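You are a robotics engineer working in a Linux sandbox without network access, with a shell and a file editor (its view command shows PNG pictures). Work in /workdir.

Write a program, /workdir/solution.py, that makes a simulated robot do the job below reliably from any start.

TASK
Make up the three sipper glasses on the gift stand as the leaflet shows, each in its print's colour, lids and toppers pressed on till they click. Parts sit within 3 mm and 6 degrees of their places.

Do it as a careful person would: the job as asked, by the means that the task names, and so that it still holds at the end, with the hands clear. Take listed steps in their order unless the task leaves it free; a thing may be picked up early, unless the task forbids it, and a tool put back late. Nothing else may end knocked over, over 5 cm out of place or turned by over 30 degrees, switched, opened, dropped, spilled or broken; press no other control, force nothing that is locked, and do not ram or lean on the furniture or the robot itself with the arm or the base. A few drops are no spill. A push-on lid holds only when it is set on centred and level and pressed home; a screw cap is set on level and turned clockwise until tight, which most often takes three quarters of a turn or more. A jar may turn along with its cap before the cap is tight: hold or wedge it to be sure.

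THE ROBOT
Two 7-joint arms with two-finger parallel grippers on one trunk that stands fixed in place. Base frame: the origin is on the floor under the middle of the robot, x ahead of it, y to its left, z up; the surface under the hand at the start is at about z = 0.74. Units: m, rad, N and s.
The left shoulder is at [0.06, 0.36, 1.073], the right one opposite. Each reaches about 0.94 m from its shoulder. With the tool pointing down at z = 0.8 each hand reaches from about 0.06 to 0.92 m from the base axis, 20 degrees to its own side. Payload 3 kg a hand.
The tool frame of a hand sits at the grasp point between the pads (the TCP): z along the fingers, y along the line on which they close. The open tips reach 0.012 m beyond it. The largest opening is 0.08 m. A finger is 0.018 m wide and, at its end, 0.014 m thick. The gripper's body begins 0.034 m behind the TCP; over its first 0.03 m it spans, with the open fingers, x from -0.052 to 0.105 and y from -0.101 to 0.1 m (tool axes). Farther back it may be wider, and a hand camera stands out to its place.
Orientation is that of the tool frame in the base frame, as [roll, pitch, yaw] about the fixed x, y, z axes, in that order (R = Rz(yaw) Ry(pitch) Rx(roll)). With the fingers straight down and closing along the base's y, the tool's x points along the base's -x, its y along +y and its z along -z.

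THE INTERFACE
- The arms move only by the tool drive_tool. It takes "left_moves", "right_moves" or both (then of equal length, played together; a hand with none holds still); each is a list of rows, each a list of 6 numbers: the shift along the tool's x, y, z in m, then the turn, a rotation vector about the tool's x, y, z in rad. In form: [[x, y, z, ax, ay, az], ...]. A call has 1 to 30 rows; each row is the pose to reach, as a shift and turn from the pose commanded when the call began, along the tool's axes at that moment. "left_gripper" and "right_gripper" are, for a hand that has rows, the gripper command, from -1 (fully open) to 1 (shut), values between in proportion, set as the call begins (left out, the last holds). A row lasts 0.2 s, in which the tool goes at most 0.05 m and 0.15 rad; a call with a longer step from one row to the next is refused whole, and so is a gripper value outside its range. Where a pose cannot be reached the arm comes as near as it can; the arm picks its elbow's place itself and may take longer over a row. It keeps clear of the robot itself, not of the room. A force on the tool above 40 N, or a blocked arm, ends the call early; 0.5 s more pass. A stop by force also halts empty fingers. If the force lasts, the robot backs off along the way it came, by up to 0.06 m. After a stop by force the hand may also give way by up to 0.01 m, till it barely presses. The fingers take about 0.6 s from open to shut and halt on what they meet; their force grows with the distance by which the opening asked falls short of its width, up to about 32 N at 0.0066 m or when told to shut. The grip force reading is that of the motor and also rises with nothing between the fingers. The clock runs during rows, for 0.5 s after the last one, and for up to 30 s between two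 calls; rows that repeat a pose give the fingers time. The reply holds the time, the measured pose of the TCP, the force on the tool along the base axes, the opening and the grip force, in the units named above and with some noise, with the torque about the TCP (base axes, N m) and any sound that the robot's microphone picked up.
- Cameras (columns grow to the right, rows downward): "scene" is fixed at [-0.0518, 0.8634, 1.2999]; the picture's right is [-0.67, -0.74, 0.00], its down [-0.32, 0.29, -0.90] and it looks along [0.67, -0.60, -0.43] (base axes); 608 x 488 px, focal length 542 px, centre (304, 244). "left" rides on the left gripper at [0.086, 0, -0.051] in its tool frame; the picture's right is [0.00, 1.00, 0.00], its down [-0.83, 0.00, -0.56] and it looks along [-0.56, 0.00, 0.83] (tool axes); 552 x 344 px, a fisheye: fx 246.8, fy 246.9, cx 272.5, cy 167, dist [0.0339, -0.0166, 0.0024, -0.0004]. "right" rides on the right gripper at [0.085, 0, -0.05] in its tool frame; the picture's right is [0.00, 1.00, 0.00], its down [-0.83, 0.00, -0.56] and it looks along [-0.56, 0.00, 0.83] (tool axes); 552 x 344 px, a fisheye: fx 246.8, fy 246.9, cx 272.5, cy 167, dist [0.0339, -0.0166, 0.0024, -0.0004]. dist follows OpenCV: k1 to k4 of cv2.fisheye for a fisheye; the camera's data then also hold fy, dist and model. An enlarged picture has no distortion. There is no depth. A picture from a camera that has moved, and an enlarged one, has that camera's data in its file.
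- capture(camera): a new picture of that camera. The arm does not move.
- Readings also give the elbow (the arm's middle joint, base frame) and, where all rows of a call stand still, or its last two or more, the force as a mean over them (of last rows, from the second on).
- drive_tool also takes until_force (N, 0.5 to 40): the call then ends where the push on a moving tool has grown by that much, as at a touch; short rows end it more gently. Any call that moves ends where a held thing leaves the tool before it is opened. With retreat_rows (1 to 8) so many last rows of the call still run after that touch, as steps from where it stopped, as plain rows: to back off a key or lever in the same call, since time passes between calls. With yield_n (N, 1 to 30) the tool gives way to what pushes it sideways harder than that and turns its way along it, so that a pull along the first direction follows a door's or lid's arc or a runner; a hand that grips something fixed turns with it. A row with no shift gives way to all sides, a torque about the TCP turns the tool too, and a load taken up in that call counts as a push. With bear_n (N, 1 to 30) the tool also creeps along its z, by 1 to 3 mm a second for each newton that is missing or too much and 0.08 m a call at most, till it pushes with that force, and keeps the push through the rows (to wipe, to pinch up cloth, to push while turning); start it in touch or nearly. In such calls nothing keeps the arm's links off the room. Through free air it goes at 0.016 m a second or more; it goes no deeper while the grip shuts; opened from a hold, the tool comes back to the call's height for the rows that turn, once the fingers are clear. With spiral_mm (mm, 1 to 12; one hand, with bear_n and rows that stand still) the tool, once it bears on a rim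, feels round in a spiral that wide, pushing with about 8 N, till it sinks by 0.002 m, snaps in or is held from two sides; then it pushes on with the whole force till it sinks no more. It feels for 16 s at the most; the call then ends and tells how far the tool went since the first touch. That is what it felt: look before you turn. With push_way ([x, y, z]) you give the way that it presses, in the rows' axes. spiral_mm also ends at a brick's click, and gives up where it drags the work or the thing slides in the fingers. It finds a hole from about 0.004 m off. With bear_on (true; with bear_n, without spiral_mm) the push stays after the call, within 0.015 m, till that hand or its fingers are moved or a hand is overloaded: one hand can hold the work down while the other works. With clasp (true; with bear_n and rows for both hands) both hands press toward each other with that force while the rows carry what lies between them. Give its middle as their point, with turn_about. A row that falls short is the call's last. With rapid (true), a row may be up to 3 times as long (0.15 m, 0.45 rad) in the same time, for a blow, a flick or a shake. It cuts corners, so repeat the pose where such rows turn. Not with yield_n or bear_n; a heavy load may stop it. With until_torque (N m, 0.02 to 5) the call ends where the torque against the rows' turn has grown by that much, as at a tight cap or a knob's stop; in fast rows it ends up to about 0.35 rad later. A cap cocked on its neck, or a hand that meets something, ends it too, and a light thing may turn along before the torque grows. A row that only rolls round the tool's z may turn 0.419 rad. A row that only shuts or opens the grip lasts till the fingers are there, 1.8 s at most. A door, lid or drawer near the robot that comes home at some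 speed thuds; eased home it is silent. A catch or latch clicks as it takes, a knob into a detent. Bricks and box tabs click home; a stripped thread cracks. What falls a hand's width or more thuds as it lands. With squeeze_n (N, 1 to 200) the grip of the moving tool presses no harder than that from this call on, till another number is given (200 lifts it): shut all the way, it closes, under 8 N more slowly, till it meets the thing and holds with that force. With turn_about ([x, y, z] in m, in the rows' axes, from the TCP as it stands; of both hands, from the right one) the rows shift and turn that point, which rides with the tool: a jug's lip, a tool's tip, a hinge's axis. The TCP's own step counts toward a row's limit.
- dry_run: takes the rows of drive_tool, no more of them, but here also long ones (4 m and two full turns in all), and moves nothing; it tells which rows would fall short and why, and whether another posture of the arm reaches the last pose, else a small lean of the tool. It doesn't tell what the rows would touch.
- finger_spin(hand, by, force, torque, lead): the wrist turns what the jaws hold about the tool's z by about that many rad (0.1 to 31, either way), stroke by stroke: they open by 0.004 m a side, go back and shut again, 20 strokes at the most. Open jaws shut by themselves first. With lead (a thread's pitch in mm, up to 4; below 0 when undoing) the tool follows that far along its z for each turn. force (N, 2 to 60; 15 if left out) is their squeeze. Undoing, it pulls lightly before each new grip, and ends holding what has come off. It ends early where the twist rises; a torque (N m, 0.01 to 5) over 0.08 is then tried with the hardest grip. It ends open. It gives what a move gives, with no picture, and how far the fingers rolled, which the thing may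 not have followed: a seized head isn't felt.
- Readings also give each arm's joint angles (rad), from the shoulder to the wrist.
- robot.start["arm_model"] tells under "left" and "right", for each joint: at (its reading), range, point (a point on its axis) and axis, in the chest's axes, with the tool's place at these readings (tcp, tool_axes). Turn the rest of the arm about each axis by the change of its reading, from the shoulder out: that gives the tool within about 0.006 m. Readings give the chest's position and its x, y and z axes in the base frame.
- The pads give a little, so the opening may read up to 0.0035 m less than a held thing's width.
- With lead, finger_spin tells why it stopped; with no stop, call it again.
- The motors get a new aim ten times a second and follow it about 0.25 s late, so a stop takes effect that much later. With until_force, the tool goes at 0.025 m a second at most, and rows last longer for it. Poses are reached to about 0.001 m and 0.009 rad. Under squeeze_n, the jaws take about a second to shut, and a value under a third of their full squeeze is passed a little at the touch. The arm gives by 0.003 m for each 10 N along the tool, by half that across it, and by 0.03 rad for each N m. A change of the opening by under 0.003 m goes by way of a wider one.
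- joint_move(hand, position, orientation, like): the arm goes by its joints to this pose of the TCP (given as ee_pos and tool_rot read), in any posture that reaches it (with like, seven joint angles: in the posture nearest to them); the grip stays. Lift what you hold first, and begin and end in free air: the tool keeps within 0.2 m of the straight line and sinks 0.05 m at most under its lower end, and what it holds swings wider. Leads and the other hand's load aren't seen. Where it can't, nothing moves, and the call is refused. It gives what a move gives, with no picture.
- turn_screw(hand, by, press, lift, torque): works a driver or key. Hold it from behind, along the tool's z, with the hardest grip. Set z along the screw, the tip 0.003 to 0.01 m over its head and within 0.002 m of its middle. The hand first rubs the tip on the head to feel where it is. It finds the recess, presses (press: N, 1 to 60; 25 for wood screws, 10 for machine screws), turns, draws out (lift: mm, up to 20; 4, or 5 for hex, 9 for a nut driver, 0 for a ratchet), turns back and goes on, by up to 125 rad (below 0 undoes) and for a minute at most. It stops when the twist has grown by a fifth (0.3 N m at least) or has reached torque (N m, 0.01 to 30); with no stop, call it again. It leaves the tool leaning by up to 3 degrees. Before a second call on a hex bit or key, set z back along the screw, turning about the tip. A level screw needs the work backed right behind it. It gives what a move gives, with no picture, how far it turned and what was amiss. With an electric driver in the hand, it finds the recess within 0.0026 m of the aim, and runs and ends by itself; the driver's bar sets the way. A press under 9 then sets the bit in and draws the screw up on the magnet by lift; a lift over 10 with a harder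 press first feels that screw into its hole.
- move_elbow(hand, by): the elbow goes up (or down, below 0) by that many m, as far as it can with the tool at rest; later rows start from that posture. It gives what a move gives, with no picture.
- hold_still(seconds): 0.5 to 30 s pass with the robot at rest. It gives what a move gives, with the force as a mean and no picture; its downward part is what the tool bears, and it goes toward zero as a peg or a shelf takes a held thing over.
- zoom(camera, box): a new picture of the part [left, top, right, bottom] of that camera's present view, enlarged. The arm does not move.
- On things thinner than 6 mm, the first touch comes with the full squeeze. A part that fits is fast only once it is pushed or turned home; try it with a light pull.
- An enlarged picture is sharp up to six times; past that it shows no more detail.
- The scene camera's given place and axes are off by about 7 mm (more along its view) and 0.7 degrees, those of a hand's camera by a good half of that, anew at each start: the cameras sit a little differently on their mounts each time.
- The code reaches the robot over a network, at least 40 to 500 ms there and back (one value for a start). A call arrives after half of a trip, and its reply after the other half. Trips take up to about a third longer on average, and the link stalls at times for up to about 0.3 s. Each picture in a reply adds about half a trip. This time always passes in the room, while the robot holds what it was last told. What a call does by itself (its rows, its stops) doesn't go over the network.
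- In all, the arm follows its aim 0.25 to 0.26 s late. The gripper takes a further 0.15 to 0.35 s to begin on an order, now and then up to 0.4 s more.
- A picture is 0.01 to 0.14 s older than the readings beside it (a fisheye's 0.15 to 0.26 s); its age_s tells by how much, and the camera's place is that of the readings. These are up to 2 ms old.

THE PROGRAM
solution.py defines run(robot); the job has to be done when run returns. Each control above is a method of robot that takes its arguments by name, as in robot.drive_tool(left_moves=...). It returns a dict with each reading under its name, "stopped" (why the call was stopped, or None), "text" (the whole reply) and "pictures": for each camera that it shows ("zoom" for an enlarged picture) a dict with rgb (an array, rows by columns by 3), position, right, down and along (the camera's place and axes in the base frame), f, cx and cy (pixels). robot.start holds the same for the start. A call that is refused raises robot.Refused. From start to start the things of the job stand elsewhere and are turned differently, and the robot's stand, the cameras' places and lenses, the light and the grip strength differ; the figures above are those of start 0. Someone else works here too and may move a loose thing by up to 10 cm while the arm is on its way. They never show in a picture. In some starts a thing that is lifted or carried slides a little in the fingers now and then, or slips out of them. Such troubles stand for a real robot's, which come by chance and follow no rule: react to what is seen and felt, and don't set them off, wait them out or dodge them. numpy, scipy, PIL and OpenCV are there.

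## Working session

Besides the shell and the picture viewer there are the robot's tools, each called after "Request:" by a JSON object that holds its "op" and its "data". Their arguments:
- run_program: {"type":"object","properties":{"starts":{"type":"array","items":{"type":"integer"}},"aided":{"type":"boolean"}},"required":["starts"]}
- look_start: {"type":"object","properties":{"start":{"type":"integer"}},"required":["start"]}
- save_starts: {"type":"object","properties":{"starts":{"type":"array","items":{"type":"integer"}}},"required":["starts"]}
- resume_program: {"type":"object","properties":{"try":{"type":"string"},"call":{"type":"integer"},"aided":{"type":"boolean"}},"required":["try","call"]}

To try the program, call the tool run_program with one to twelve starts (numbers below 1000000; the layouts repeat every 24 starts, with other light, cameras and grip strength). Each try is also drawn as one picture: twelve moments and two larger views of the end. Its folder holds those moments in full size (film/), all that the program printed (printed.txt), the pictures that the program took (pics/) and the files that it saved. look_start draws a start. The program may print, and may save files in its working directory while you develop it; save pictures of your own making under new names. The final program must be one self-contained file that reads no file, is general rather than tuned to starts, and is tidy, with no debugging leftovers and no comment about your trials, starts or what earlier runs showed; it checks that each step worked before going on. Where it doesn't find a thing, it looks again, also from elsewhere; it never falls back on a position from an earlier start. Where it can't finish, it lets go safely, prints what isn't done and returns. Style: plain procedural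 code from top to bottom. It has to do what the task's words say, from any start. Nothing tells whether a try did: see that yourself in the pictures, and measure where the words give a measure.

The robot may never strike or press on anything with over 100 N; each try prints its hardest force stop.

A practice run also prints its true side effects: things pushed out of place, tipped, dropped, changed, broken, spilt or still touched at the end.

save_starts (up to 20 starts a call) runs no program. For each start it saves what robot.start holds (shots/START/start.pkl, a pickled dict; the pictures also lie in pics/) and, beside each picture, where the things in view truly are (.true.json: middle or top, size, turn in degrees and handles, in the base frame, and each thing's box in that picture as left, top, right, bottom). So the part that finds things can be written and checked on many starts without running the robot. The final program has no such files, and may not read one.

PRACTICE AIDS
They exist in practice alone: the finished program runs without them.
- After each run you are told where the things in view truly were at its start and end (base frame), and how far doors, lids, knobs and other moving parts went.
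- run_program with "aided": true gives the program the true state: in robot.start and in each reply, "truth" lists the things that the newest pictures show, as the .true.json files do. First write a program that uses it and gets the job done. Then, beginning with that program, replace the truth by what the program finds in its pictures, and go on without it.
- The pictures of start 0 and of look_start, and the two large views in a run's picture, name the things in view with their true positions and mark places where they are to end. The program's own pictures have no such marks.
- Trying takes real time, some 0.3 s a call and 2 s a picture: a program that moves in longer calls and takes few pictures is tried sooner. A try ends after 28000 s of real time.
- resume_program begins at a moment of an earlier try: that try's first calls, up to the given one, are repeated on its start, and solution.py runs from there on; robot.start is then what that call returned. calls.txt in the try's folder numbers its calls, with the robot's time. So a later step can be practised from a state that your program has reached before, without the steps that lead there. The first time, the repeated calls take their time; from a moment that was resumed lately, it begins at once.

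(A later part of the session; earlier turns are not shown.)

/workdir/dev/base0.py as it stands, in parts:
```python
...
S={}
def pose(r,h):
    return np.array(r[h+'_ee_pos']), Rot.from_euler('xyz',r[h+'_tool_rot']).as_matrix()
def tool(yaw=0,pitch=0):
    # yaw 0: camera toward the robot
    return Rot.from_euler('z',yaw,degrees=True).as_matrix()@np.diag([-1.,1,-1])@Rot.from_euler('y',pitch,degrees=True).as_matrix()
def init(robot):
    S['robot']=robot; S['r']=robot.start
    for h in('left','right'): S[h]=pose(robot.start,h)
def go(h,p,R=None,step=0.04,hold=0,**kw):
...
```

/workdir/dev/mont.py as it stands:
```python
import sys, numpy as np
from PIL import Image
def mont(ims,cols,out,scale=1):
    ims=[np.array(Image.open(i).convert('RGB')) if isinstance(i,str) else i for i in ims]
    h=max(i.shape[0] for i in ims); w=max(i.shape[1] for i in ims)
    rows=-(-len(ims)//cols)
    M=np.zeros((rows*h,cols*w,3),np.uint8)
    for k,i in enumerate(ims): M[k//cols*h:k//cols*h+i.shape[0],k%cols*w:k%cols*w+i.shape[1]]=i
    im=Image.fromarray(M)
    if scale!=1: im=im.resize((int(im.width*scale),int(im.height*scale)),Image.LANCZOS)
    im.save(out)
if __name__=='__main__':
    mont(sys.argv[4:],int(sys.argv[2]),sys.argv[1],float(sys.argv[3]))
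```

View /tmp/a.png

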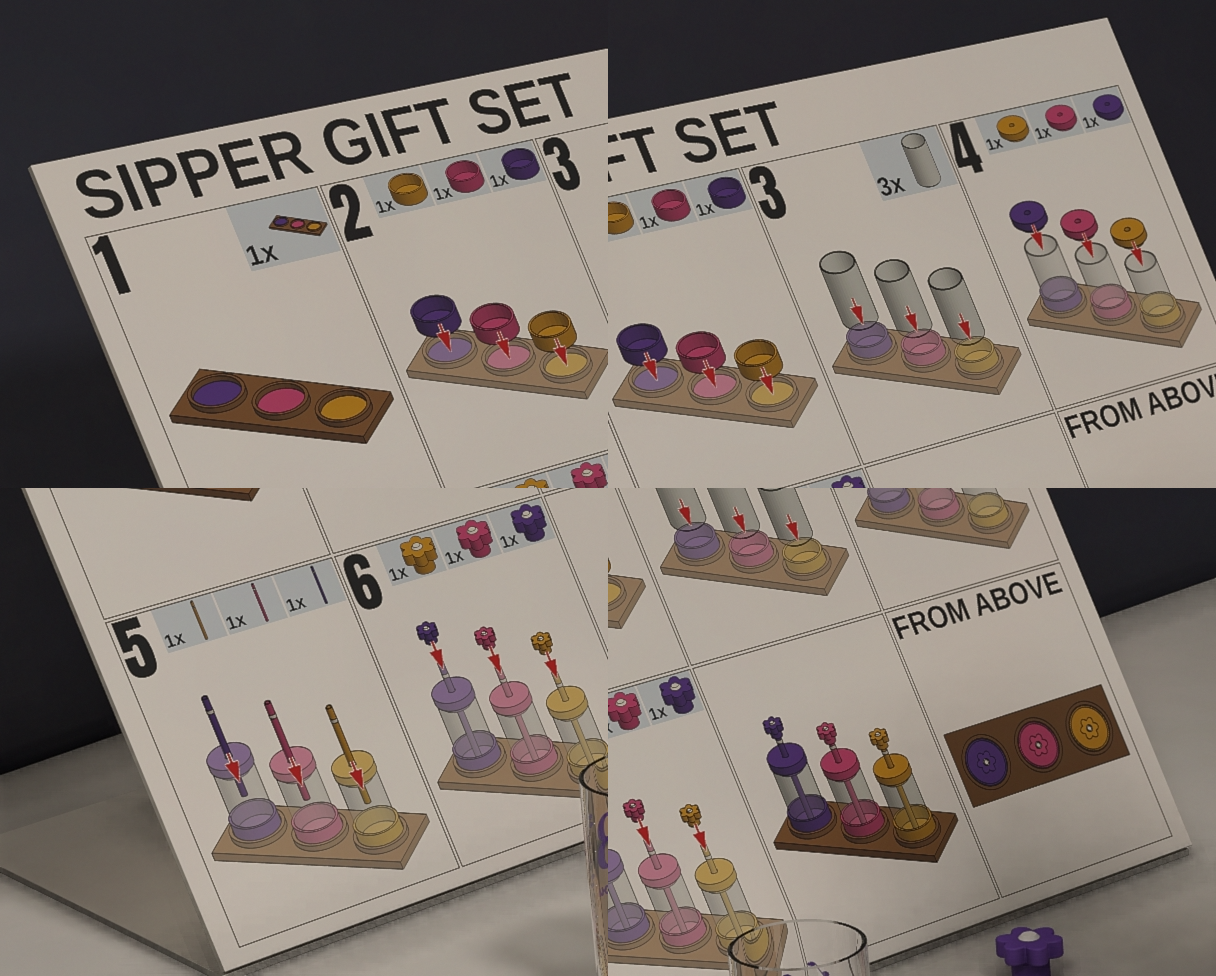

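View /tmp/b.png

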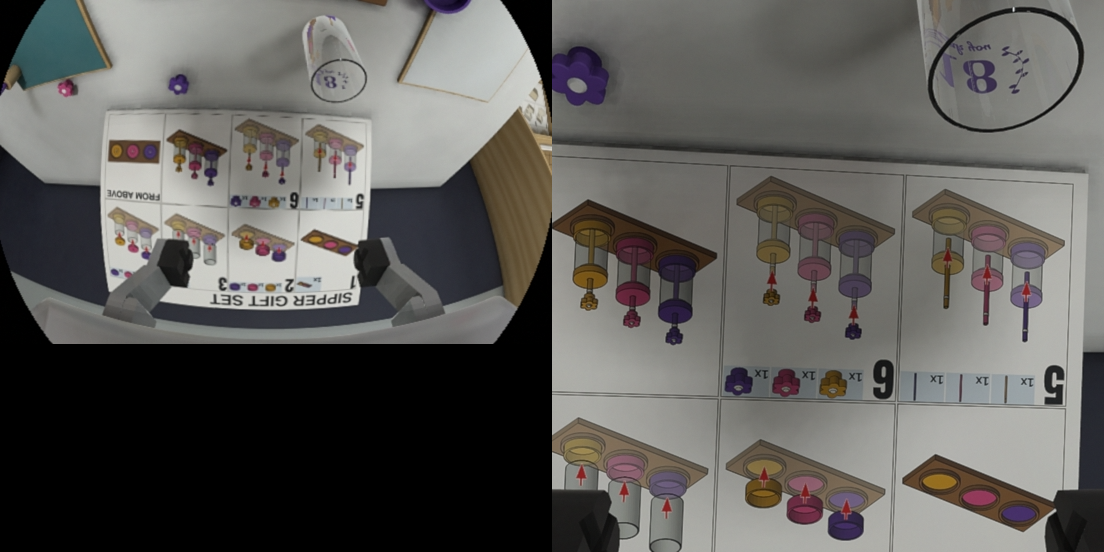

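```bash
cd /workdir; cat >> dev/base0.py <<'E'
CAM=np.array([0.086,0,-0.051]); CAMR=np.array([[0,1,0],[-0.8262,0,-0.5633],[-0.5633,0,0.8262]]).T
def fish_px(v):
    th=np.arctan2(np.hypot(v[0],v[1]),v[2]); k=[0.0339,-0.0166,0.0024,-0.0004]
    td=th*(1+k[0]*th**2+k[1]*th**4+k[2]*th**6+k[3]*th**8)
    return np.array([272.5,167])+246.8*td*v[:2]/max(np.hypot(v[0],v[1]),1e-9)
def zoom_at(h,P,rad):
    p,R=pose(S['r'],h)
    v=(R@CAMR).T@(np.array(P)-p-R@CAM)
    c=fish_px(v); w=246.8*rad/np.linalg.norm(v)
    b=[max(0,c[0]-w),max(0,c[1]-w),min(552,c[0]+w),min(344,c[1]+w)]
    r=S['robot'].zoom(camera=h,box=[int(x) for x in b])
    print(r['text'])
    return r
def look(h,P,dist,yaw,pitch,rad):
    R=tool(yaw,pitch)
    c=np.array(P)-dist*(R@CAMR)[:,2]
    go(h,c-R@CAM,R,hold=2)
    return zoom_at(h,P,rad)
def scene_zoom(P,rad):
    c=S['robot'].start['pictures']['scene']
    d=np.array(P)-c['position']; z=d@c['along']
    u=c['cx']+c['f']*(d@c['right'])/z; v=c['cy']+c['f']*(d@c['down'])/z; w=c['f']*rad/z
    return S['robot'].zoom(camera='scene',box=[int(u-w),int(v-w*.8),int(u+w),int(v+w*.8)])
E
cat dev/base0.py > solution.py; cat >> solution.py <<'E'
def run(robot):
    init(robot)
    robot.zoom(camera='scene',box=[215,180,265,220])
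    look('left',[0.705,0.213,0.755],0.22,0,20,0.14)
    zoom_at('left',[0.705,0.213,0.755],0.05)
    look('left',[0.652,0.511,0.76],0.22,0,0,0.05)
    zoom_at('left',[0.715,0.387,0.758],0.05)
    zoom_at('left',[0.597,0.626,0.783],0.07)
    look('left',[0.535,-0.008,0.749],0.16,0,-10,0.025)
    zoom_at('left',[0.659,-0.02,0.758],0.04)
    go('left',[0.55,0.3,1.0],tool(0,0))
    look('right',[0.577,-0.262,0.749],0.16,30,-20,0.04)
    zoom_at('right',[0.606,-0.175,0.815],0.09)
    go('right',[0.5,-0.3,1.0],tool(0,0))
    scene_zoom([0.535,-0.008,0.749],0.04)
    scene_zoom([0.696,-0.175,0.815],0.13)
    scene_zoom([0.705,0.213,0.755],0.13)
E
```

```text
(no output)
```

Request:
{"op": "run_program", "data": {"starts": [1], "aided": true}}

```text
start 1: the program ran to its end; ended at 22 s after 19 calls; force stops 0; side effects: none; picture: runs/005_start1/film.png
truly, at the start (base frame, m): gift stand middle [0.705, 0.213, 0.749], turned -94.0 degrees; purple glass boot middle [0.715, 0.387, 0.758], turned 95.0 degrees; sipper glass middle [0.805, 0.278, 0.783], turned 76.0 degrees; purple straw middle [0.786, -0.175, 0.815], turned 0.0 degrees; pink glass boot middle [0.652, 0.511, 0.76], turned -79.0 degrees; sipper glass middle [0.565, 0.309, 0.783], turned 173.0 degrees; pink straw middle [0.606, -0.175, 0.815], turned 0.0 degrees; yellow glass boot middle [0.575, 0.107, 0.751], turned 2.0 degrees; sipper glass middle [0.597, 0.626, 0.783], turned -12.0 degrees; yellow straw middle [0.696, -0.175, 0.815], turned 0.0 degrees; purple sipper lid middle [0.659, -0.02, 0.758], turned -112.0 degrees; purple straw topper middle [0.867, 0.101, 0.749], turned 155.0 degrees; pink sipper lid middle [0.577, -0.262, 0.749], turned -122.0 degrees; pink straw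 topper middle [0.845, -0.087, 0.749], turned -28.0 degrees; yellow sipper lid middle [0.751, -0.263, 0.749], turned -42.0 degrees; yellow straw topper middle [0.535, -0.008, 0.749], turned -55.0 degrees
truly, at the end (base frame, m): gift stand middle [0.705, 0.213, 0.749], turned -94.0 degrees; purple glass boot middle [0.715, 0.387, 0.758], turned 95.0 degrees; sipper glass middle [0.805, 0.278, 0.783], turned 76.0 degrees; purple straw middle [0.786, -0.175, 0.815], turned 0.0 degrees; pink glass boot middle [0.652, 0.511, 0.76], turned -79.0 degrees; sipper glass middle [0.565, 0.309, 0.783], turned 173.0 degrees; pink straw middle [0.606, -0.175, 0.815], turned 0.0 degrees; yellow glass boot middle [0.575, 0.107, 0.751], turned 2.0 degrees; sipper glass middle [0.597, 0.626, 0.783], turned -12.0 degrees; yellow straw middle [0.696, -0.175, 0.815], turned 0.0 degrees; purple sipper lid middle [0.659, -0.02, 0.758], turned -112.0 degrees; purple straw topper middle [0.867, 0.101, 0.749], turned 155.0 degrees; pink sipper lid middle [0.577, -0.262, 0.749], turned -122.0 degrees; pink straw topper middle [0.845, -0.087, 0.749], turned -28.0 degrees; yellow sipper lid middle [0.751, -0.263, 0.749], turned -42.0 degrees; yellow straw topper middle [0.535, -0.008, 0.749], turned -55.0 degrees
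left go [0.7141 0.213  0.8908] err [ 0.3  0.2 -2. ] [-0.12 -0.12  0.09] F [0.5, -0.4, -0.4] gap 0.08 0.1 stop None [] t 1.7 clk 3.0
1.27 times; it has an f, cx and cy of its own
4.73 times; it has an f, cx and cy of its own
left go [0.6141 0.511  0.8908] err [-1.3 -2.1  2. ] [0.09 0.11 0.03] F [0.1, -0.3, 0.0] gap 0.08 0.1 stop None [] t 1.7 clk 6.5
4.82 times; it has an f, cx and cy of its own
4.95 times; it has an f, cx and cy of its own
1.85 times; it has an f, cx and cy of its own
left go [ 0.5168 -0.008   0.8282] err [-0.5  1.1 -0. ] [-0.01  0.09 -0.2 ] F [-0.3, -0.1, 0.6] gap 0.08 0.0 stop None [] t 2.7 clk 11.6
7.07 times; it has an f, cx and cy of its own
6.15 times; it has an f, cx and cy of its own
left go [0.55 0.3  1.  ] err [-0.2 -1.1  1.3] [ 0.26 -0.11  0.21] F [0.3, -0.1, -0.9] gap 0.08 0.1 stop None [] t 1.5 clk 15.0
right go [ 0.5496 -0.2778  0.8239] err [-0.6 -1.6  1.3] [ 0.21 -0.23  0.  ] F [0.0, 0.1, 0.6] gap 0.0798 0.1 stop None [] t 1.6 clk 17.1
4.35 times; it has an f, cx and cy of its own
1.76 times; it has an f, cx and cy of its own
right go [ 0.5 -0.3  1. ] err [ 3.2 -0.1  0.4] [ 0.21  0.23 -0.09] F [0.2, 0.2, 0.5] gap 0.0798 0.1 stop None [] t 1.4 clk 20.4
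```

```bash
cd /workdir; f=(runs/005_start1/pics/*zoom.png); echo ${f[@]}; python3 dev/mont.py /tmp/a.png 3 0.85 ${f[@]:0:6}; python3 dev/mont.py /tmp/b.png 3 0.85 ${f[@]:6:6}
```

```text
runs/005_start1/pics/001_zoom.png runs/005_start1/pics/003_zoom.png runs/005_start1/pics/004_zoom.png runs/005_start1/pics/007_zoom.png runs/005_start1/pics/008_zoom.png runs/005_start1/pics/009_zoom.png runs/005_start1/pics/011_zoom.png runs/005_start1/pics/013_zoom.png runs/005_start1/pics/016_zoom.png runs/005_start1/pics/018_zoom.png runs/005_start1/pics/020_zoom.png runs/005_start1/pics/021_zoom.png runs/005_start1/pics/022_zoom.png
```

View /tmp/a.png

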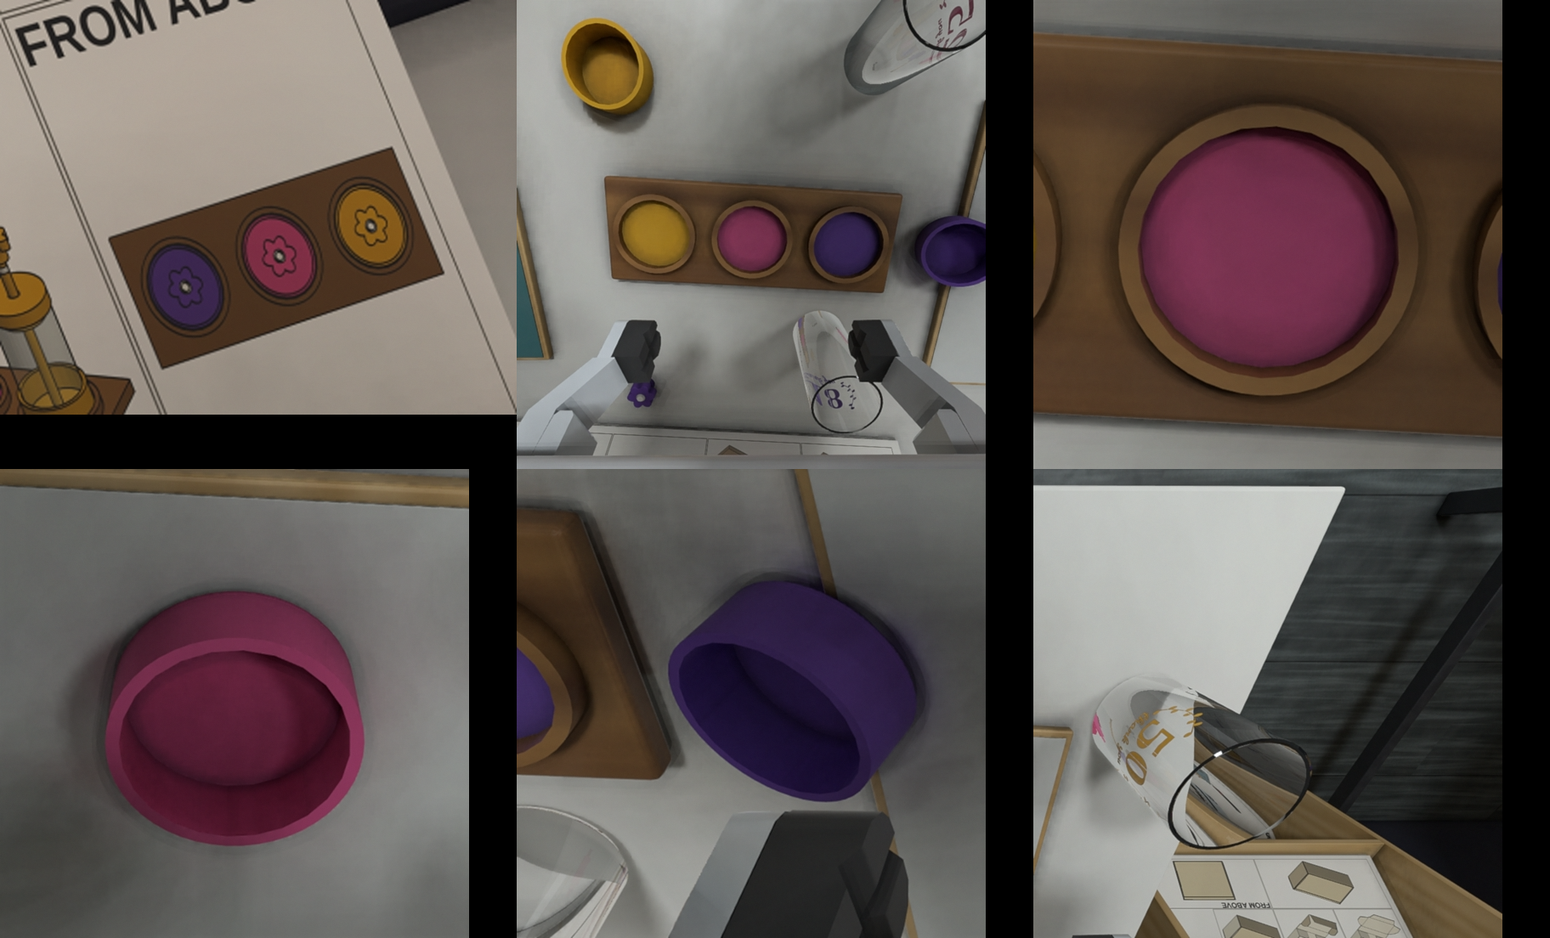

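View /tmp/b.png

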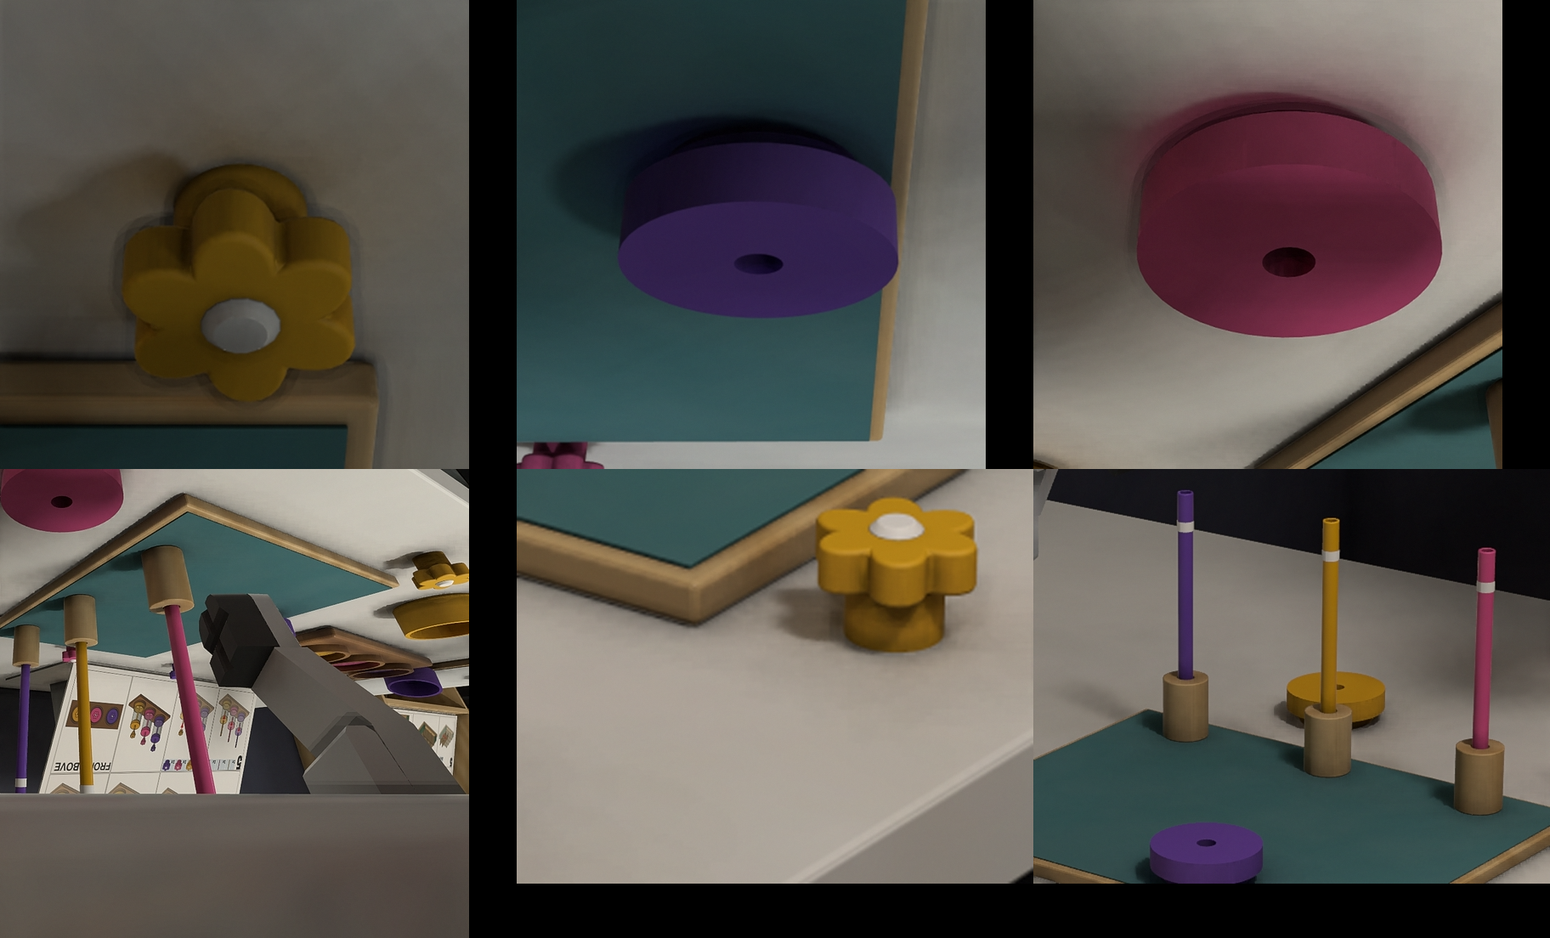

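```bash
cd /workdir; cat dev/base0.py > solution.py; cat >> solution.py <<'E'
def run(robot):
    init(robot)
    c=robot.start['pictures']['scene']
    P=np.array([0.45,0.4,1.15])
    d=P-c['position']; az=np.degrees(np.arctan2(d[1],d[0])); el=np.arctan2(-d[2]+0.05,np.hypot(d[0],d[1]))
    ax=np.array([-d[1],d[0],0])/np.hypot(d[0],d[1]); T=Rot.from_rotvec(ax*(np.arctan2(-d[2]-0.04,np.hypot(d[0],d[1])))).as_matrix()
    go('left',P,T@tool(az+90,0),hold=3)
    scene_zoom(P+[0,0,0.07],0.16)
    go('left',P,T@tool(az,0),hold=3)
    scene_zoom(P+[0,0,0.07],0.16)
    scene_zoom(P+[0,0,0.02],0.08)
    go('left',P,T@tool(az,0),hold=4,grip=1)
    scene_zoom(P+[0,0,0.02],0.08)
    go('left',P,T@tool(az,0),hold=4,grip=-1)
    go('left',[0.6,0.3,1.0],tool(0,0))
    for i in range(3):
        r=robot.hold_still(seconds=0.5); print(r['left_ee_pos'],r['left_tool_rot'])
    for dx in (0.001,0.002,0.003,0.0035,0.003,0.002,0.001,0,-0.001):
        go('left',[0.6+dx,0.3,1.0])
    for dx in (0.001,0.002,0.003,0.002,0.001,0):
        go('left',[0.6,0.3+dx,1.0])
    for dz in (0.02,0.04,0.06,0.08,0.1):
        go('left',[0.6,0.3,1.0-dz],step=0.01)
    go('left',[0.55,0.55,1.1],tool(0,0),hold=2)
    robot.capture(camera='left')
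    go('left',[0.55,0.55,1.1],tool(60,-20),hold=2)
    robot.capture(camera='left')
    print(robot.start['arm_model']['left'])
E
```

```text
(no output)
```

Request:
{"op": "run_program", "data": {"starts": [1], "aided": true}}

```text
start 1: the program crashed; ended at 3 s after 2 calls; force stops 0; side effects: none; picture: runs/006_start1/film.png
truly, at the start (base frame, m): gift stand middle [0.705, 0.213, 0.749], turned -94.0 degrees; purple glass boot middle [0.715, 0.387, 0.758], turned 95.0 degrees; sipper glass middle [0.805, 0.278, 0.783], turned 76.0 degrees; purple straw middle [0.786, -0.175, 0.815], turned 0.0 degrees; pink glass boot middle [0.652, 0.511, 0.76], turned -79.0 degrees; sipper glass middle [0.565, 0.309, 0.783], turned 173.0 degrees; pink straw middle [0.606, -0.175, 0.815], turned 0.0 degrees; yellow glass boot middle [0.575, 0.107, 0.751], turned 2.0 degrees; sipper glass middle [0.597, 0.626, 0.783], turned -12.0 degrees; yellow straw middle [0.696, -0.175, 0.815], turned 0.0 degrees; purple sipper lid middle [0.659, -0.02, 0.758], turned -112.0 degrees; purple straw topper middle [0.867, 0.101, 0.749], turned 155.0 degrees; pink sipper lid middle [0.577, -0.262, 0.749], turned -122.0 degrees; pink straw topper middle [0.845, -0.087, 0.749], turned -28.0 degrees; yellow sipper lid middle [0.751, -0.263, 0.749], turned -42.0 degrees; yellow straw topper middle [0.535, -0.008, 0.749], turned -55.0 degrees
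truly, at the end (base frame, m): gift stand middle [0.705, 0.213, 0.749], turned -94.0 degrees; purple glass boot middle [0.715, 0.387, 0.758], turned 95.0 degrees; sipper glass middle [0.805, 0.278, 0.783], turned 76.0 degrees; purple straw middle [0.786, -0.175, 0.815], turned 0.0 degrees; pink glass boot middle [0.652, 0.511, 0.76], turned -79.0 degrees; sipper glass middle [0.565, 0.309, 0.783], turned 173.0 degrees; pink straw middle [0.606, -0.175, 0.815], turned 0.0 degrees; yellow glass boot middle [0.575, 0.107, 0.751], turned 2.0 degrees; sipper glass middle [0.597, 0.626, 0.783], turned -12.0 degrees; yellow straw middle [0.696, -0.175, 0.815], turned 0.0 degrees; purple sipper lid middle [0.659, -0.02, 0.758], turned -112.0 degrees; purple straw topper middle [0.867, 0.101, 0.749], turned 155.0 degrees; pink sipper lid middle [0.577, -0.262, 0.749], turned -122.0 degrees; pink straw topper middle [0.845, -0.087, 0.749], turned -28.0 degrees; yellow sipper lid middle [0.751, -0.263, 0.749], turned -42.0 degrees; yellow straw topper middle [0.535, -0.008, 0.749], turned -55.0 degrees
left go [0.45 0.4  1.15] err [ 0.4  0.6 -1.3] [ 0.11  0.2  -0.2 ] F [0.4, -0.4, -0.4] gap 0.08 0.1 stop None [] t 2.1 clk 2.9
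Traceback (most recent call last):
  File "solution.py", line 60, in run
    scene_zoom(P+[0,0,0.07],0.16)
    ~~~~~~~~~~^^^^^^^^^^^^^^^^^^^
  File "solution.py", line 52, in scene_zoom
    return S['robot'].zoom(camera='scene',box=[int(u-w),int(v-w*.8),int(u+w),int(v+w*.8)])
           ~~~~~~~~~~~~~~~^^^^^^^^^^^^^^^^^^^^^^^^^^^^^^^^^^^^^^^^^^^^^^^^^^^^^^^^^^^^^^^^
Refused: -26 is not a number from 0 to 488
```

```bash
cd /workdir; sed -i 's/P=np.array(\[0.45,0.4,1.15\])/P=np.array([0.5,0.35,1.04])/' solution.py; sed -i 's/box=\[int(u-w),int(v-w\*.8),int(u+w),int(v+w\*.8)\]/box=[max(0,int(u-w)),max(0,int(v-w*.8)),min(608,int(u+w)),min(488,int(v+w*.8))]/' solution.py dev/base0.py
```

```text
(no output)
```

Request:
{"op": "run_program", "data": {"starts": [1], "aided": true}}

```text
start 1: the program ran to its end; ended at 47 s after 36 calls; force stops 0; side effects: none; picture: runs/007_start1/film.png
truly, at the start (base frame, m): gift stand middle [0.705, 0.213, 0.749], turned -94.0 degrees; purple glass boot middle [0.715, 0.387, 0.758], turned 95.0 degrees; sipper glass middle [0.805, 0.278, 0.783], turned 76.0 degrees; purple straw middle [0.786, -0.175, 0.815], turned 0.0 degrees; pink glass boot middle [0.652, 0.511, 0.76], turned -79.0 degrees; sipper glass middle [0.565, 0.309, 0.783], turned 173.0 degrees; pink straw middle [0.606, -0.175, 0.815], turned 0.0 degrees; yellow glass boot middle [0.575, 0.107, 0.751], turned 2.0 degrees; sipper glass middle [0.597, 0.626, 0.783], turned -12.0 degrees; yellow straw middle [0.696, -0.175, 0.815], turned 0.0 degrees; purple sipper lid middle [0.659, -0.02, 0.758], turned -112.0 degrees; purple straw topper middle [0.867, 0.101, 0.749], turned 155.0 degrees; pink sipper lid middle [0.577, -0.262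, 0.749], turned -122.0 degrees; pink straw topper middle [0.845, -0.087, 0.749], turned -28.0 degrees; yellow sipper lid middle [0.751, -0.263, 0.749], turned -42.0 degrees; yellow straw topper middle [0.535, -0.008, 0.749], turned -55.0 degrees
truly, at the end (base frame, m): gift stand middle [0.705, 0.213, 0.749], turned -94.0 degrees; purple glass boot middle [0.715, 0.387, 0.758], turned 95.0 degrees; sipper glass middle [0.805, 0.278, 0.783], turned 76.0 degrees; purple straw middle [0.786, -0.175, 0.815], turned 0.0 degrees; pink glass boot middle [0.652, 0.511, 0.76], turned -79.0 degrees; sipper glass middle [0.565, 0.309, 0.783], turned 173.0 degrees; pink straw middle [0.606, -0.175, 0.815], turned 0.0 degrees; yellow glass boot middle [0.575, 0.107, 0.751], turned 2.0 degrees; sipper glass middle [0.597, 0.626, 0.783], turned -12.0 degrees; yellow straw middle [0.696, -0.175, 0.815], turned 0.0 degrees; purple sipper lid middle [0.659, -0.02, 0.758], turned -112.0 degrees; purple straw topper middle [0.867, 0.101, 0.749], turned 155.0 degrees; pink sipper lid middle [0.577, -0.262, 0.749], turned -122.0 degrees; pink straw topper middle [0.845, -0.087, 0.749], turned -28.0 degrees; yellow sipper lid middle [0.751, -0.263, 0.749], turned -42.0 degrees; yellow straw topper middle [0.535, -0.008, 0.749], turned -55.0 degrees
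.1, -0.4] gap 0.0796 0.0 stop None [] t 0.7 clk 27.6
left go [0.6   0.301 1.   ] err [-0.2 -0.1  0. ] [ 0.09  0.11 -0.03] F [-0.5, 0.6, -0.1] gap 0.0796 0.0 stop None [] t 0.8 clk 28.6
left go [0.6   0.302 1.   ] err [-0.3 -1.2  0. ] [ 0.09  0.11 -0.03] F [0.1, -0.1, 0.4] gap 0.0796 0.1 stop None [] t 0.7 clk 29.6
left go [0.6   0.303 1.   ] err [-0.1 -0.7 -0.2] [ 0.09  0.11 -0.03] F [0.4, -0.3, -0.3] gap 0.0796 0.0 stop None [] t 0.6 clk 30.6
left go [0.6   0.302 1.   ] err [-0.1  0.3 -0.2] [ 0.09  0.11 -0.03] F [0.5, 0.3, 0.3] gap 0.0796 0.1 stop None [] t 1.1 clk 31.6
left go [0.6   0.301 1.   ] err [-0.3 -0.1 -0.2] [ 0.09  0.11 -0.03] F [-0.3, -0.8, -0.2] gap 0.0796 0.1 stop None [] t 0.6 clk 32.5
left go [0.6 0.3 1. ] err [-0.4 -0.5 -0.2] [ 0.09  0.11 -0.03] F [-0.3, -0.9, 0.7] gap 0.0796 0.1 stop None [] t 0.6 clk 33.5
left go [0.6  0.3  0.98] err [-0.2 -0.3  0.1] [ 0.09  0.11 -0.03] F [-0.7, -0.2, -1.6] gap 0.0796 0.0 stop None [] t 0.8 clk 34.8
left go [0.6  0.3  0.96] err [ 0.2 -0.4 -0.4] [ 0.09  0.11 -0.03] F [-0.6, -0.1, -0.4] gap 0.0796 0.1 stop None [] t 0.9 clk 36.1
left go [0.6  0.3  0.94] err [-0.1  0.3 -0.1] [ 0.09  0.11 -0.03] F [-0.4, -0.1, 0.1] gap 0.0796 0.1 stop None [] t 1.5 clk 37.5
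left go [0.6  0.3  0.92] err [-0.1  0.  -0.4] [ 0.09  0.11 -0.03] F [-0.4, -0.7, 0.9] gap 0.0796 0.1 stop None [] t 0.9 clk 38.6
left go [0.6 0.3 0.9] err [ 0.4 -0.4  0.3] [ 0.09  0.11 -0.03] F [-0.6, 1.1, 0.0] gap 0.0796 0.1 stop None [] t 0.9 clk 40.0
left go [0.55 0.55 1.1 ] err [ 1.3  0.2 -1. ] [ 0.09  0.11 -0.03] F [0.6, 0.4, 0.2] gap 0.0796 0.1 stop None [] t 1.8 clk 43.0
left go [0.55 0.55 1.1 ] err [0.1 0.1 0.3] [-0.04  0.23 -0.02] F [0.1, -0.5, 0.5] gap 0.0796 0.1 stop None [] t 1.7 clk 46.1
{'at': [0.36826, -0.06999, 0.10716, 2.33281, 0.00977, 0.87825, 0.46914], 'range': [[-2.86234, 2.86234], [-1.72788, 1.72788], [-2.86234, 2.86234], [0.10472, 3.03687], [-2.86234, 2.86234], [-0.57596, 3.12414], [-3.64774, 2.07694]], 'point': [[0.06, 0.36, 0.0], [0.06, 0.36, 0.0], [0.0394, 0.368, 0.3152], [0.1125, 0.3303, 0.321], [0.4228, 0.1721, 0.1393], [0.4228, 0.1721, 0.1393], [0.5013, 0.1323, 0.0323]], 'axis': [[0.0, 0.0, -1.0], [0.36, 0.9329, 0.0], [0.0653, -0.0252, -0.9976], [0.4576, 0.8891, 0.0075], [-0.6865, 0.348, 0.6384], [0.4521, 0.892, 0.0], [-0.0001, 0.0001, 1.0]], 'slides': [False, False, False, False, False, False, False], 'tcp': [0.5013, 0.1323, -0.0677], 'tool_axes': [[-1.0, -0.0001, -0.0001], [-0.0001, 1.0, -0.0001], [0.0001, -0.0001, -1.0]]}
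```

```bash
cd /workdir; head -20 runs/007_start1/printed.txt | cut -c1-100; f=(runs/007_start1/pics/*zoom.png); python3 dev/mont.py /tmp/a.png 3 0.9 ${f[@]} runs/007_start1/pics/0[1-9]*left.png; for i in runs/007_start1/pics/*zoom.json; do cat $i; echo; done
```

```text
left go [0.5  0.35 1.04] err [ 0.2 -0.8 -2.8] [-0.08  0.02 -0.08] F [0.4, -0.4, -0.4] gap 0.08 0.1 s
left go [0.5  0.35 1.04] err [0.  0.2 0.2] [ 0.01  0.11 -0.17] F [0.8, 0.6, 0.6] gap 0.08 0.0 stop N
left go [0.5  0.35 1.04] err [0.  0.2 0.2] [ 0.01  0.11 -0.17] F [0.3, 0.5, -0.7] gap 0.0 30.8 stop 
left go [0.5  0.35 1.04] err [0.  0.2 0.2] [ 0.01  0.11 -0.17] F [0.4, -0.1, 0.1] gap 0.0796 0.0 sto
left go [0.6 0.3 1. ] err [-0.7 -1.5  0.4] [ 0.09  0.11 -0.03] F [-0.7, -0.5, -0.2] gap 0.0796 0.0 s
[0.5992, 0.2985, 1.0003] [-3.14, -0.002, -3.141]
[0.5992, 0.2985, 1.0003] [-3.14, -0.002, -3.141]
[0.5992, 0.2985, 1.0003] [-3.14, -0.002, -3.141]
left go [0.601 0.3   1.   ] err [-0.9 -0.5  0.3] [ 0.09  0.11 -0.03] F [0.1, 0.6, 0.4] gap 0.0796 0.
left go [0.602 0.3   1.   ] err [-0.6 -0.7  0.4] [ 0.09  0.11 -0.03] F [-0.5, 0.1, 0.0] gap 0.0796 0
left go [0.603 0.3   1.   ] err [-0.1 -0.7 -0.5] [ 0.09  0.11 -0.03] F [-0.6, 0.3, 0.4] gap 0.0796 0
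left go [0.6035 0.3    1.    ] err [-0.4 -0.7 -0.5] [ 0.09  0.11 -0.03] F [0.2, 0.6, 0.4] gap 0.0796
left go [0.603 0.3   1.   ] err [ 0.1 -0.7 -0.5] [ 0.09  0.11 -0.03] F [0.4, 0.0, 0.2] gap 0.0796 0.
left go [0.602 0.3   1.   ] err [-0.7 -0.4  0.1] [0.09 0.11 0.09] F [0.0, 0.4, 0.0] gap 0.0796 0.1 s
left go [0.601 0.3   1.   ] err [-0.2 -0.7 -0.4] [ 0.09  0.11 -0.03] F [0.3, 0.3, -0.8] gap 0.0796 0
left go [0.6 0.3 1. ] err [ 0.2  0.2 -0.4] [ 0.09  0.11 -0.03] F [0.8, -0.4, 0.0] gap 0.0796 0.1 sto
left go [0.599 0.3   1.   ] err [0.1 0.3 0.1] [ 0.09  0.11 -0.03] F [0.0, 0.1, -0.4] gap 0.0796 0.0 
left go [0.6   0.301 1.   ] err [-0.2 -0.1  0. ] [ 0.09  0.11 -0.03] F [-0.5, 0.6, -0.1] gap 0.0796 
left go [0.6   0.302 1.   ] err [-0.3 -1.2  0. ] [ 0.09  0.11 -0.03] F [0.1, -0.1, 0.4] gap 0.0796 0
left go [0.6   0.303 1.   ] err [-0.1 -0.7 -0.2] [ 0.09  0.11 -0.03] F [0.4, -0.3, -0.3] gap 0.0796 
{"position": [-0.1838, 1.1246, 1.3341], "right": [-0.7754, -0.6314, 0.0], "down": [-0.2331, 0.2863, -0.9294], "along": [0.5868, -0.7206, -0.3692], "f": 1978.6, "cx": 383.7, "cy": 573.1, "age_s": 0.017}
{"position": [-0.1838, 1.1246, 1.3341], "right": [-0.7754, -0.6314, 0.0], "down": [-0.2331, 0.2863, -0.9294], "along": [0.5868, -0.7206, -0.3692], "f": 1978.6, "cx": 383.7, "cy": 573.1, "age_s": 0.017}
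{"position": [-0.1838, 1.1246, 1.3341], "right": [-0.7754, -0.6314, 0.0], "down": [-0.2331, 0.2863, -0.9294], "along": [0.5868, -0.7206, -0.3692], "f": 4035.6, "cx": 463.5, "cy": 728.6, "age_s": 0.019}
{"position": [-0.1838, 1.1246, 1.3341], "right": [-0.7754, -0.6314, 0.0], "down": [-0.2331, 0.2863, -0.9294], "along": [0.5868, -0.7206, -0.3692], "f": 4035.6, "cx": 463.5, "cy": 728.6, "age_s": 0.019}
```

View /tmp/a.png

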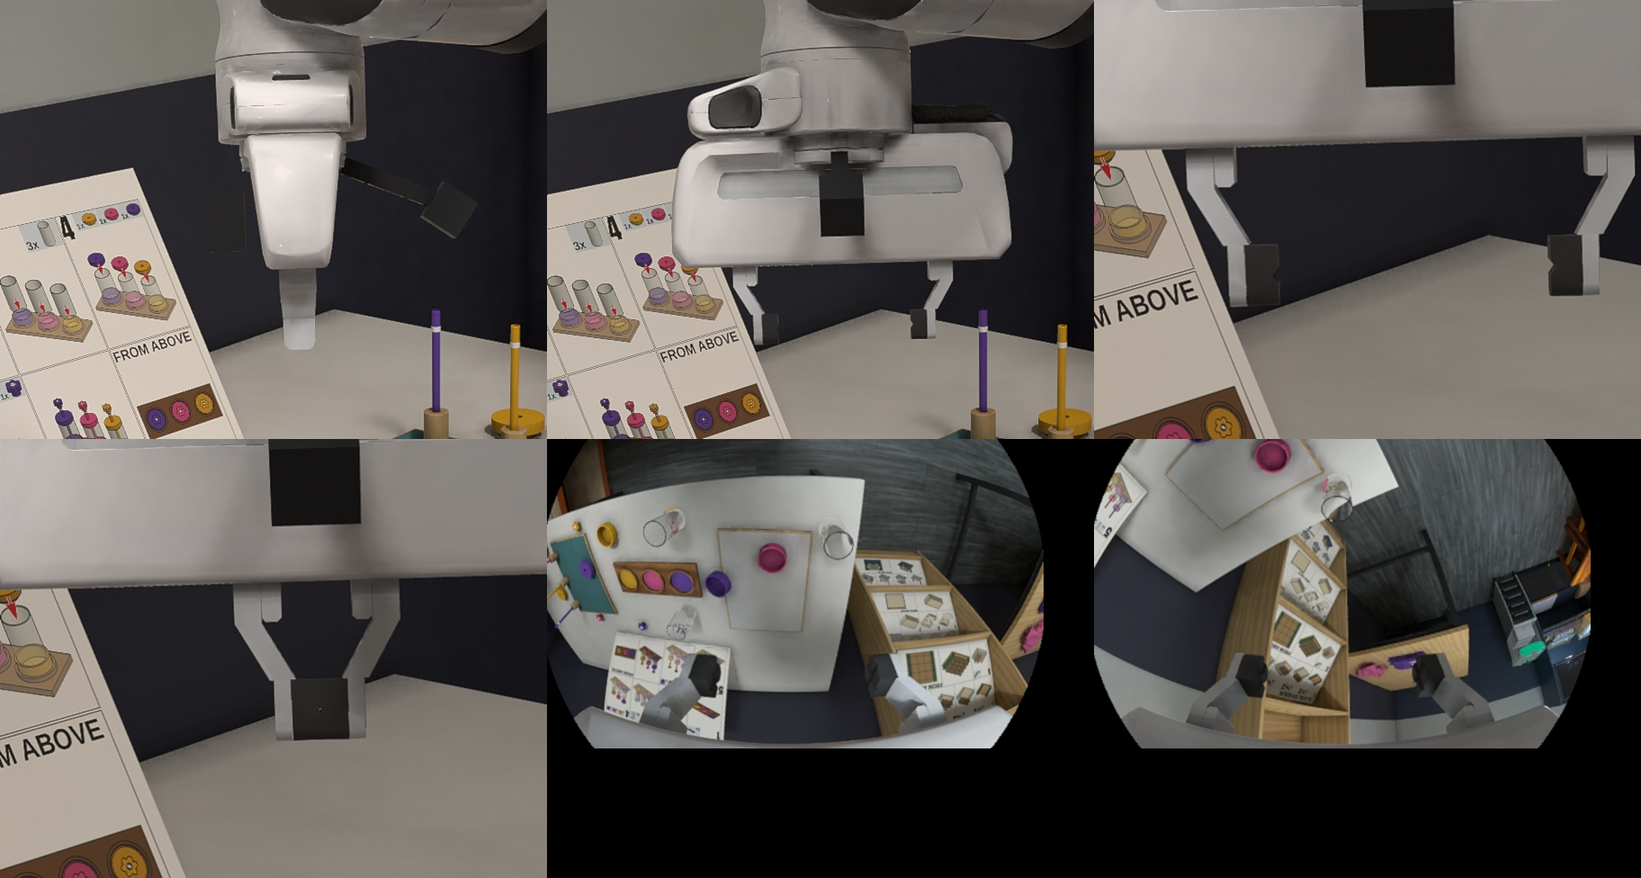

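```bash
cd /workdir; f=(runs/007_start1/pics/*zoom.png); python3 - ${f[@]} <<'E'
import sys,numpy as np,cv2
from PIL import Image
sys.path.insert(0,'dev'); from mont import mont
o=[]
for f in sys.argv[1:3]:
    a=np.array(Image.open(f))/255.
    a=(a**0.45*255).astype(np.uint8)
    o.append(cv2.resize(a[:420,100:560],None,fx=1.6,fy=1.6,interpolation=cv2.INTER_CUBIC))
mont(o,2,'/tmp/a.png')
c=np.array([-0.1838,1.1246,1.3341]); print(((np.array([.5,.35,1.08])-c)@[0.5868, -0.7206, -0.3692])/1978.6/1.6*1000,'mm/px')
E
```

```text
0.3326987263721824 mm/px
```

View /tmp/a.png

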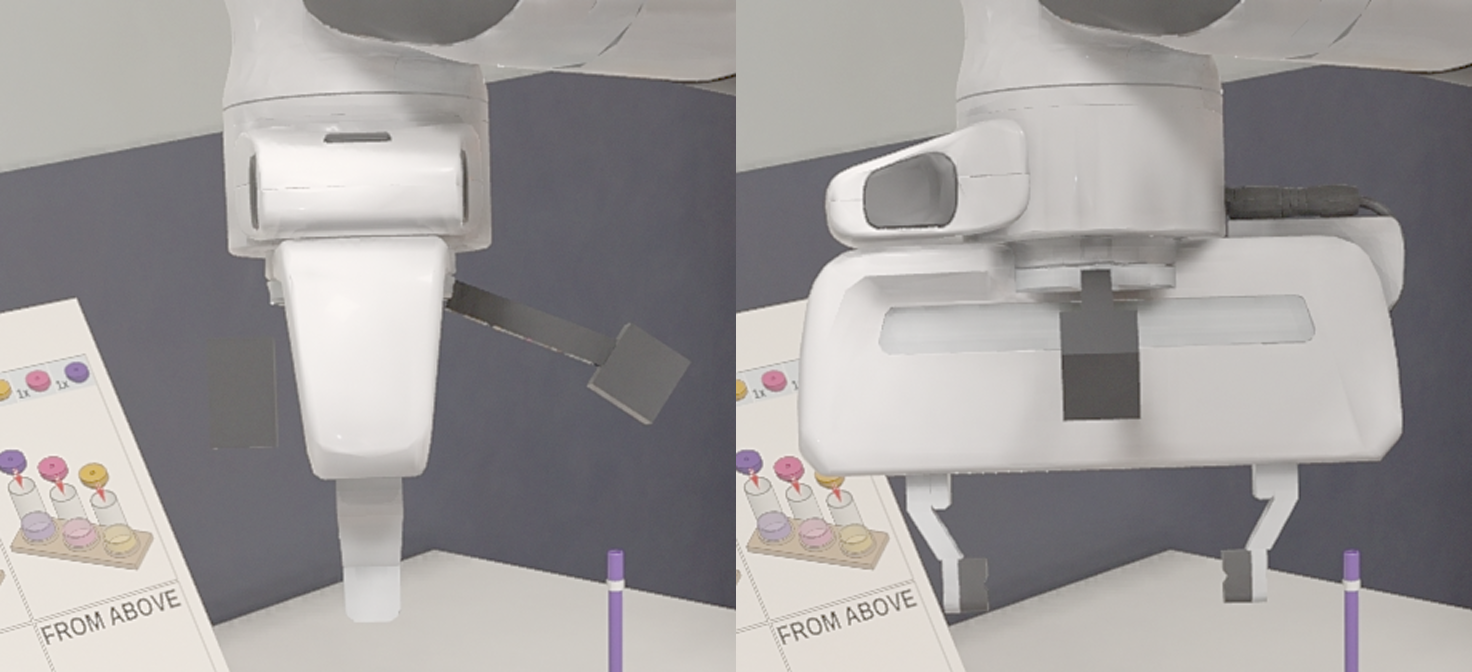

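```bash
cd /workdir; cat >> dev/base0.py <<'E'
def extra(r):
    L=[l for l in r['text'].split('\n') if not any(k in l for k in('ee_pos','tool_rot','ft_force','_torque','finger_gap','gripper_force','joint','elbow','chest','clock'))]
    if L: print('   >>',L)
def dz(h,d,**kw):
    r=go(h,S[h][0]+[0,0,d],**kw); extra(r); return r
def gap(g): return 1-2*g/0.08
def tr(name):
    r=S['robot'].capture(camera='scene')
    for t in r['truth']:
        if name in t['name']: print('   T',t['name'],t['centre'],t['yaw'],t['tilt'],t['foot_top_z'])
E
cat dev/base0.py > solution.py; cat >> solution.py <<'E'
def carry(h,src,zg,yaw,dst,z1,yaw2,g0,g1):
    go(h,[*S[h][0][:2],1.03])
    go(h,[*src,1.03],tool(yaw),grip=gap(g0))
    go(h,[*src,zg+0.02]); go(h,[*src,zg],step=0.01)
    dz(h,0,grip=1,hold=3)
    go(h,[*src,zg+0.04],step=0.01); go(h,[*src,1.04]); 
    go(h,[*dst,1.04],tool(yaw2))
    go(h,[*dst,z1+0.01]); go(h,[*dst,z1],step=0.005)
    zoom_at(h,S[h][0]+[0,0,-0.02],0.07)
def run(robot):
    init(robot)
    a=np.radians(104); P=np.array([0.614,0.17])-0.08*np.array([np.cos(a),np.sin(a)])
    h='left'
    go('right',[0.45,-0.35,1.05])
    carry(h,[0.761,0.606],0.758,0,P,0.785,-76,0.08,0.08)
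    dz(h,-0.03,step=0.002,until_force=4)
    dz(h,0,grip=-1,hold=3); dz(h,0.08); tr('purple glass boot')
    zoom_at(h,[*P,0.76],0.05)
    carry(h,[0.689,0.474],0.82,0,P,0.855,-76,0.08,0.08)
    dz(h,-0.04,step=0.002,until_force=4)
    dz(h,0,grip=-1,hold=3); dz(h,0.08); tr('sipper glass')
    zoom_at(h,[*P,0.81],0.07)
    carry(h,[0.594,-0.065],0.766,-90,P,0.868,-76,0.08,0.08)
    dz(h,-0.03,step=0.001,until_force=4)
    dz(h,-0.02,step=0.001,until_force=15)
    dz(h,-0.02,step=0.001,until_force=15)
    dz(h,0,grip=-1,hold=3); dz(h,0.08); tr('purple sipper lid')
    zoom_at(h,[*P,0.85],0.05)
    go(h,[0.45,0.35,1.05],tool(0))
    h='right'
    carry(h,[0.686,-0.175],0.871,0,P,0.99,60,0.04,0.04)
    dz(h,-0.04,step=0.002,until_force=3)
    tr('purple straw')
E
```

```text
(no output)
```

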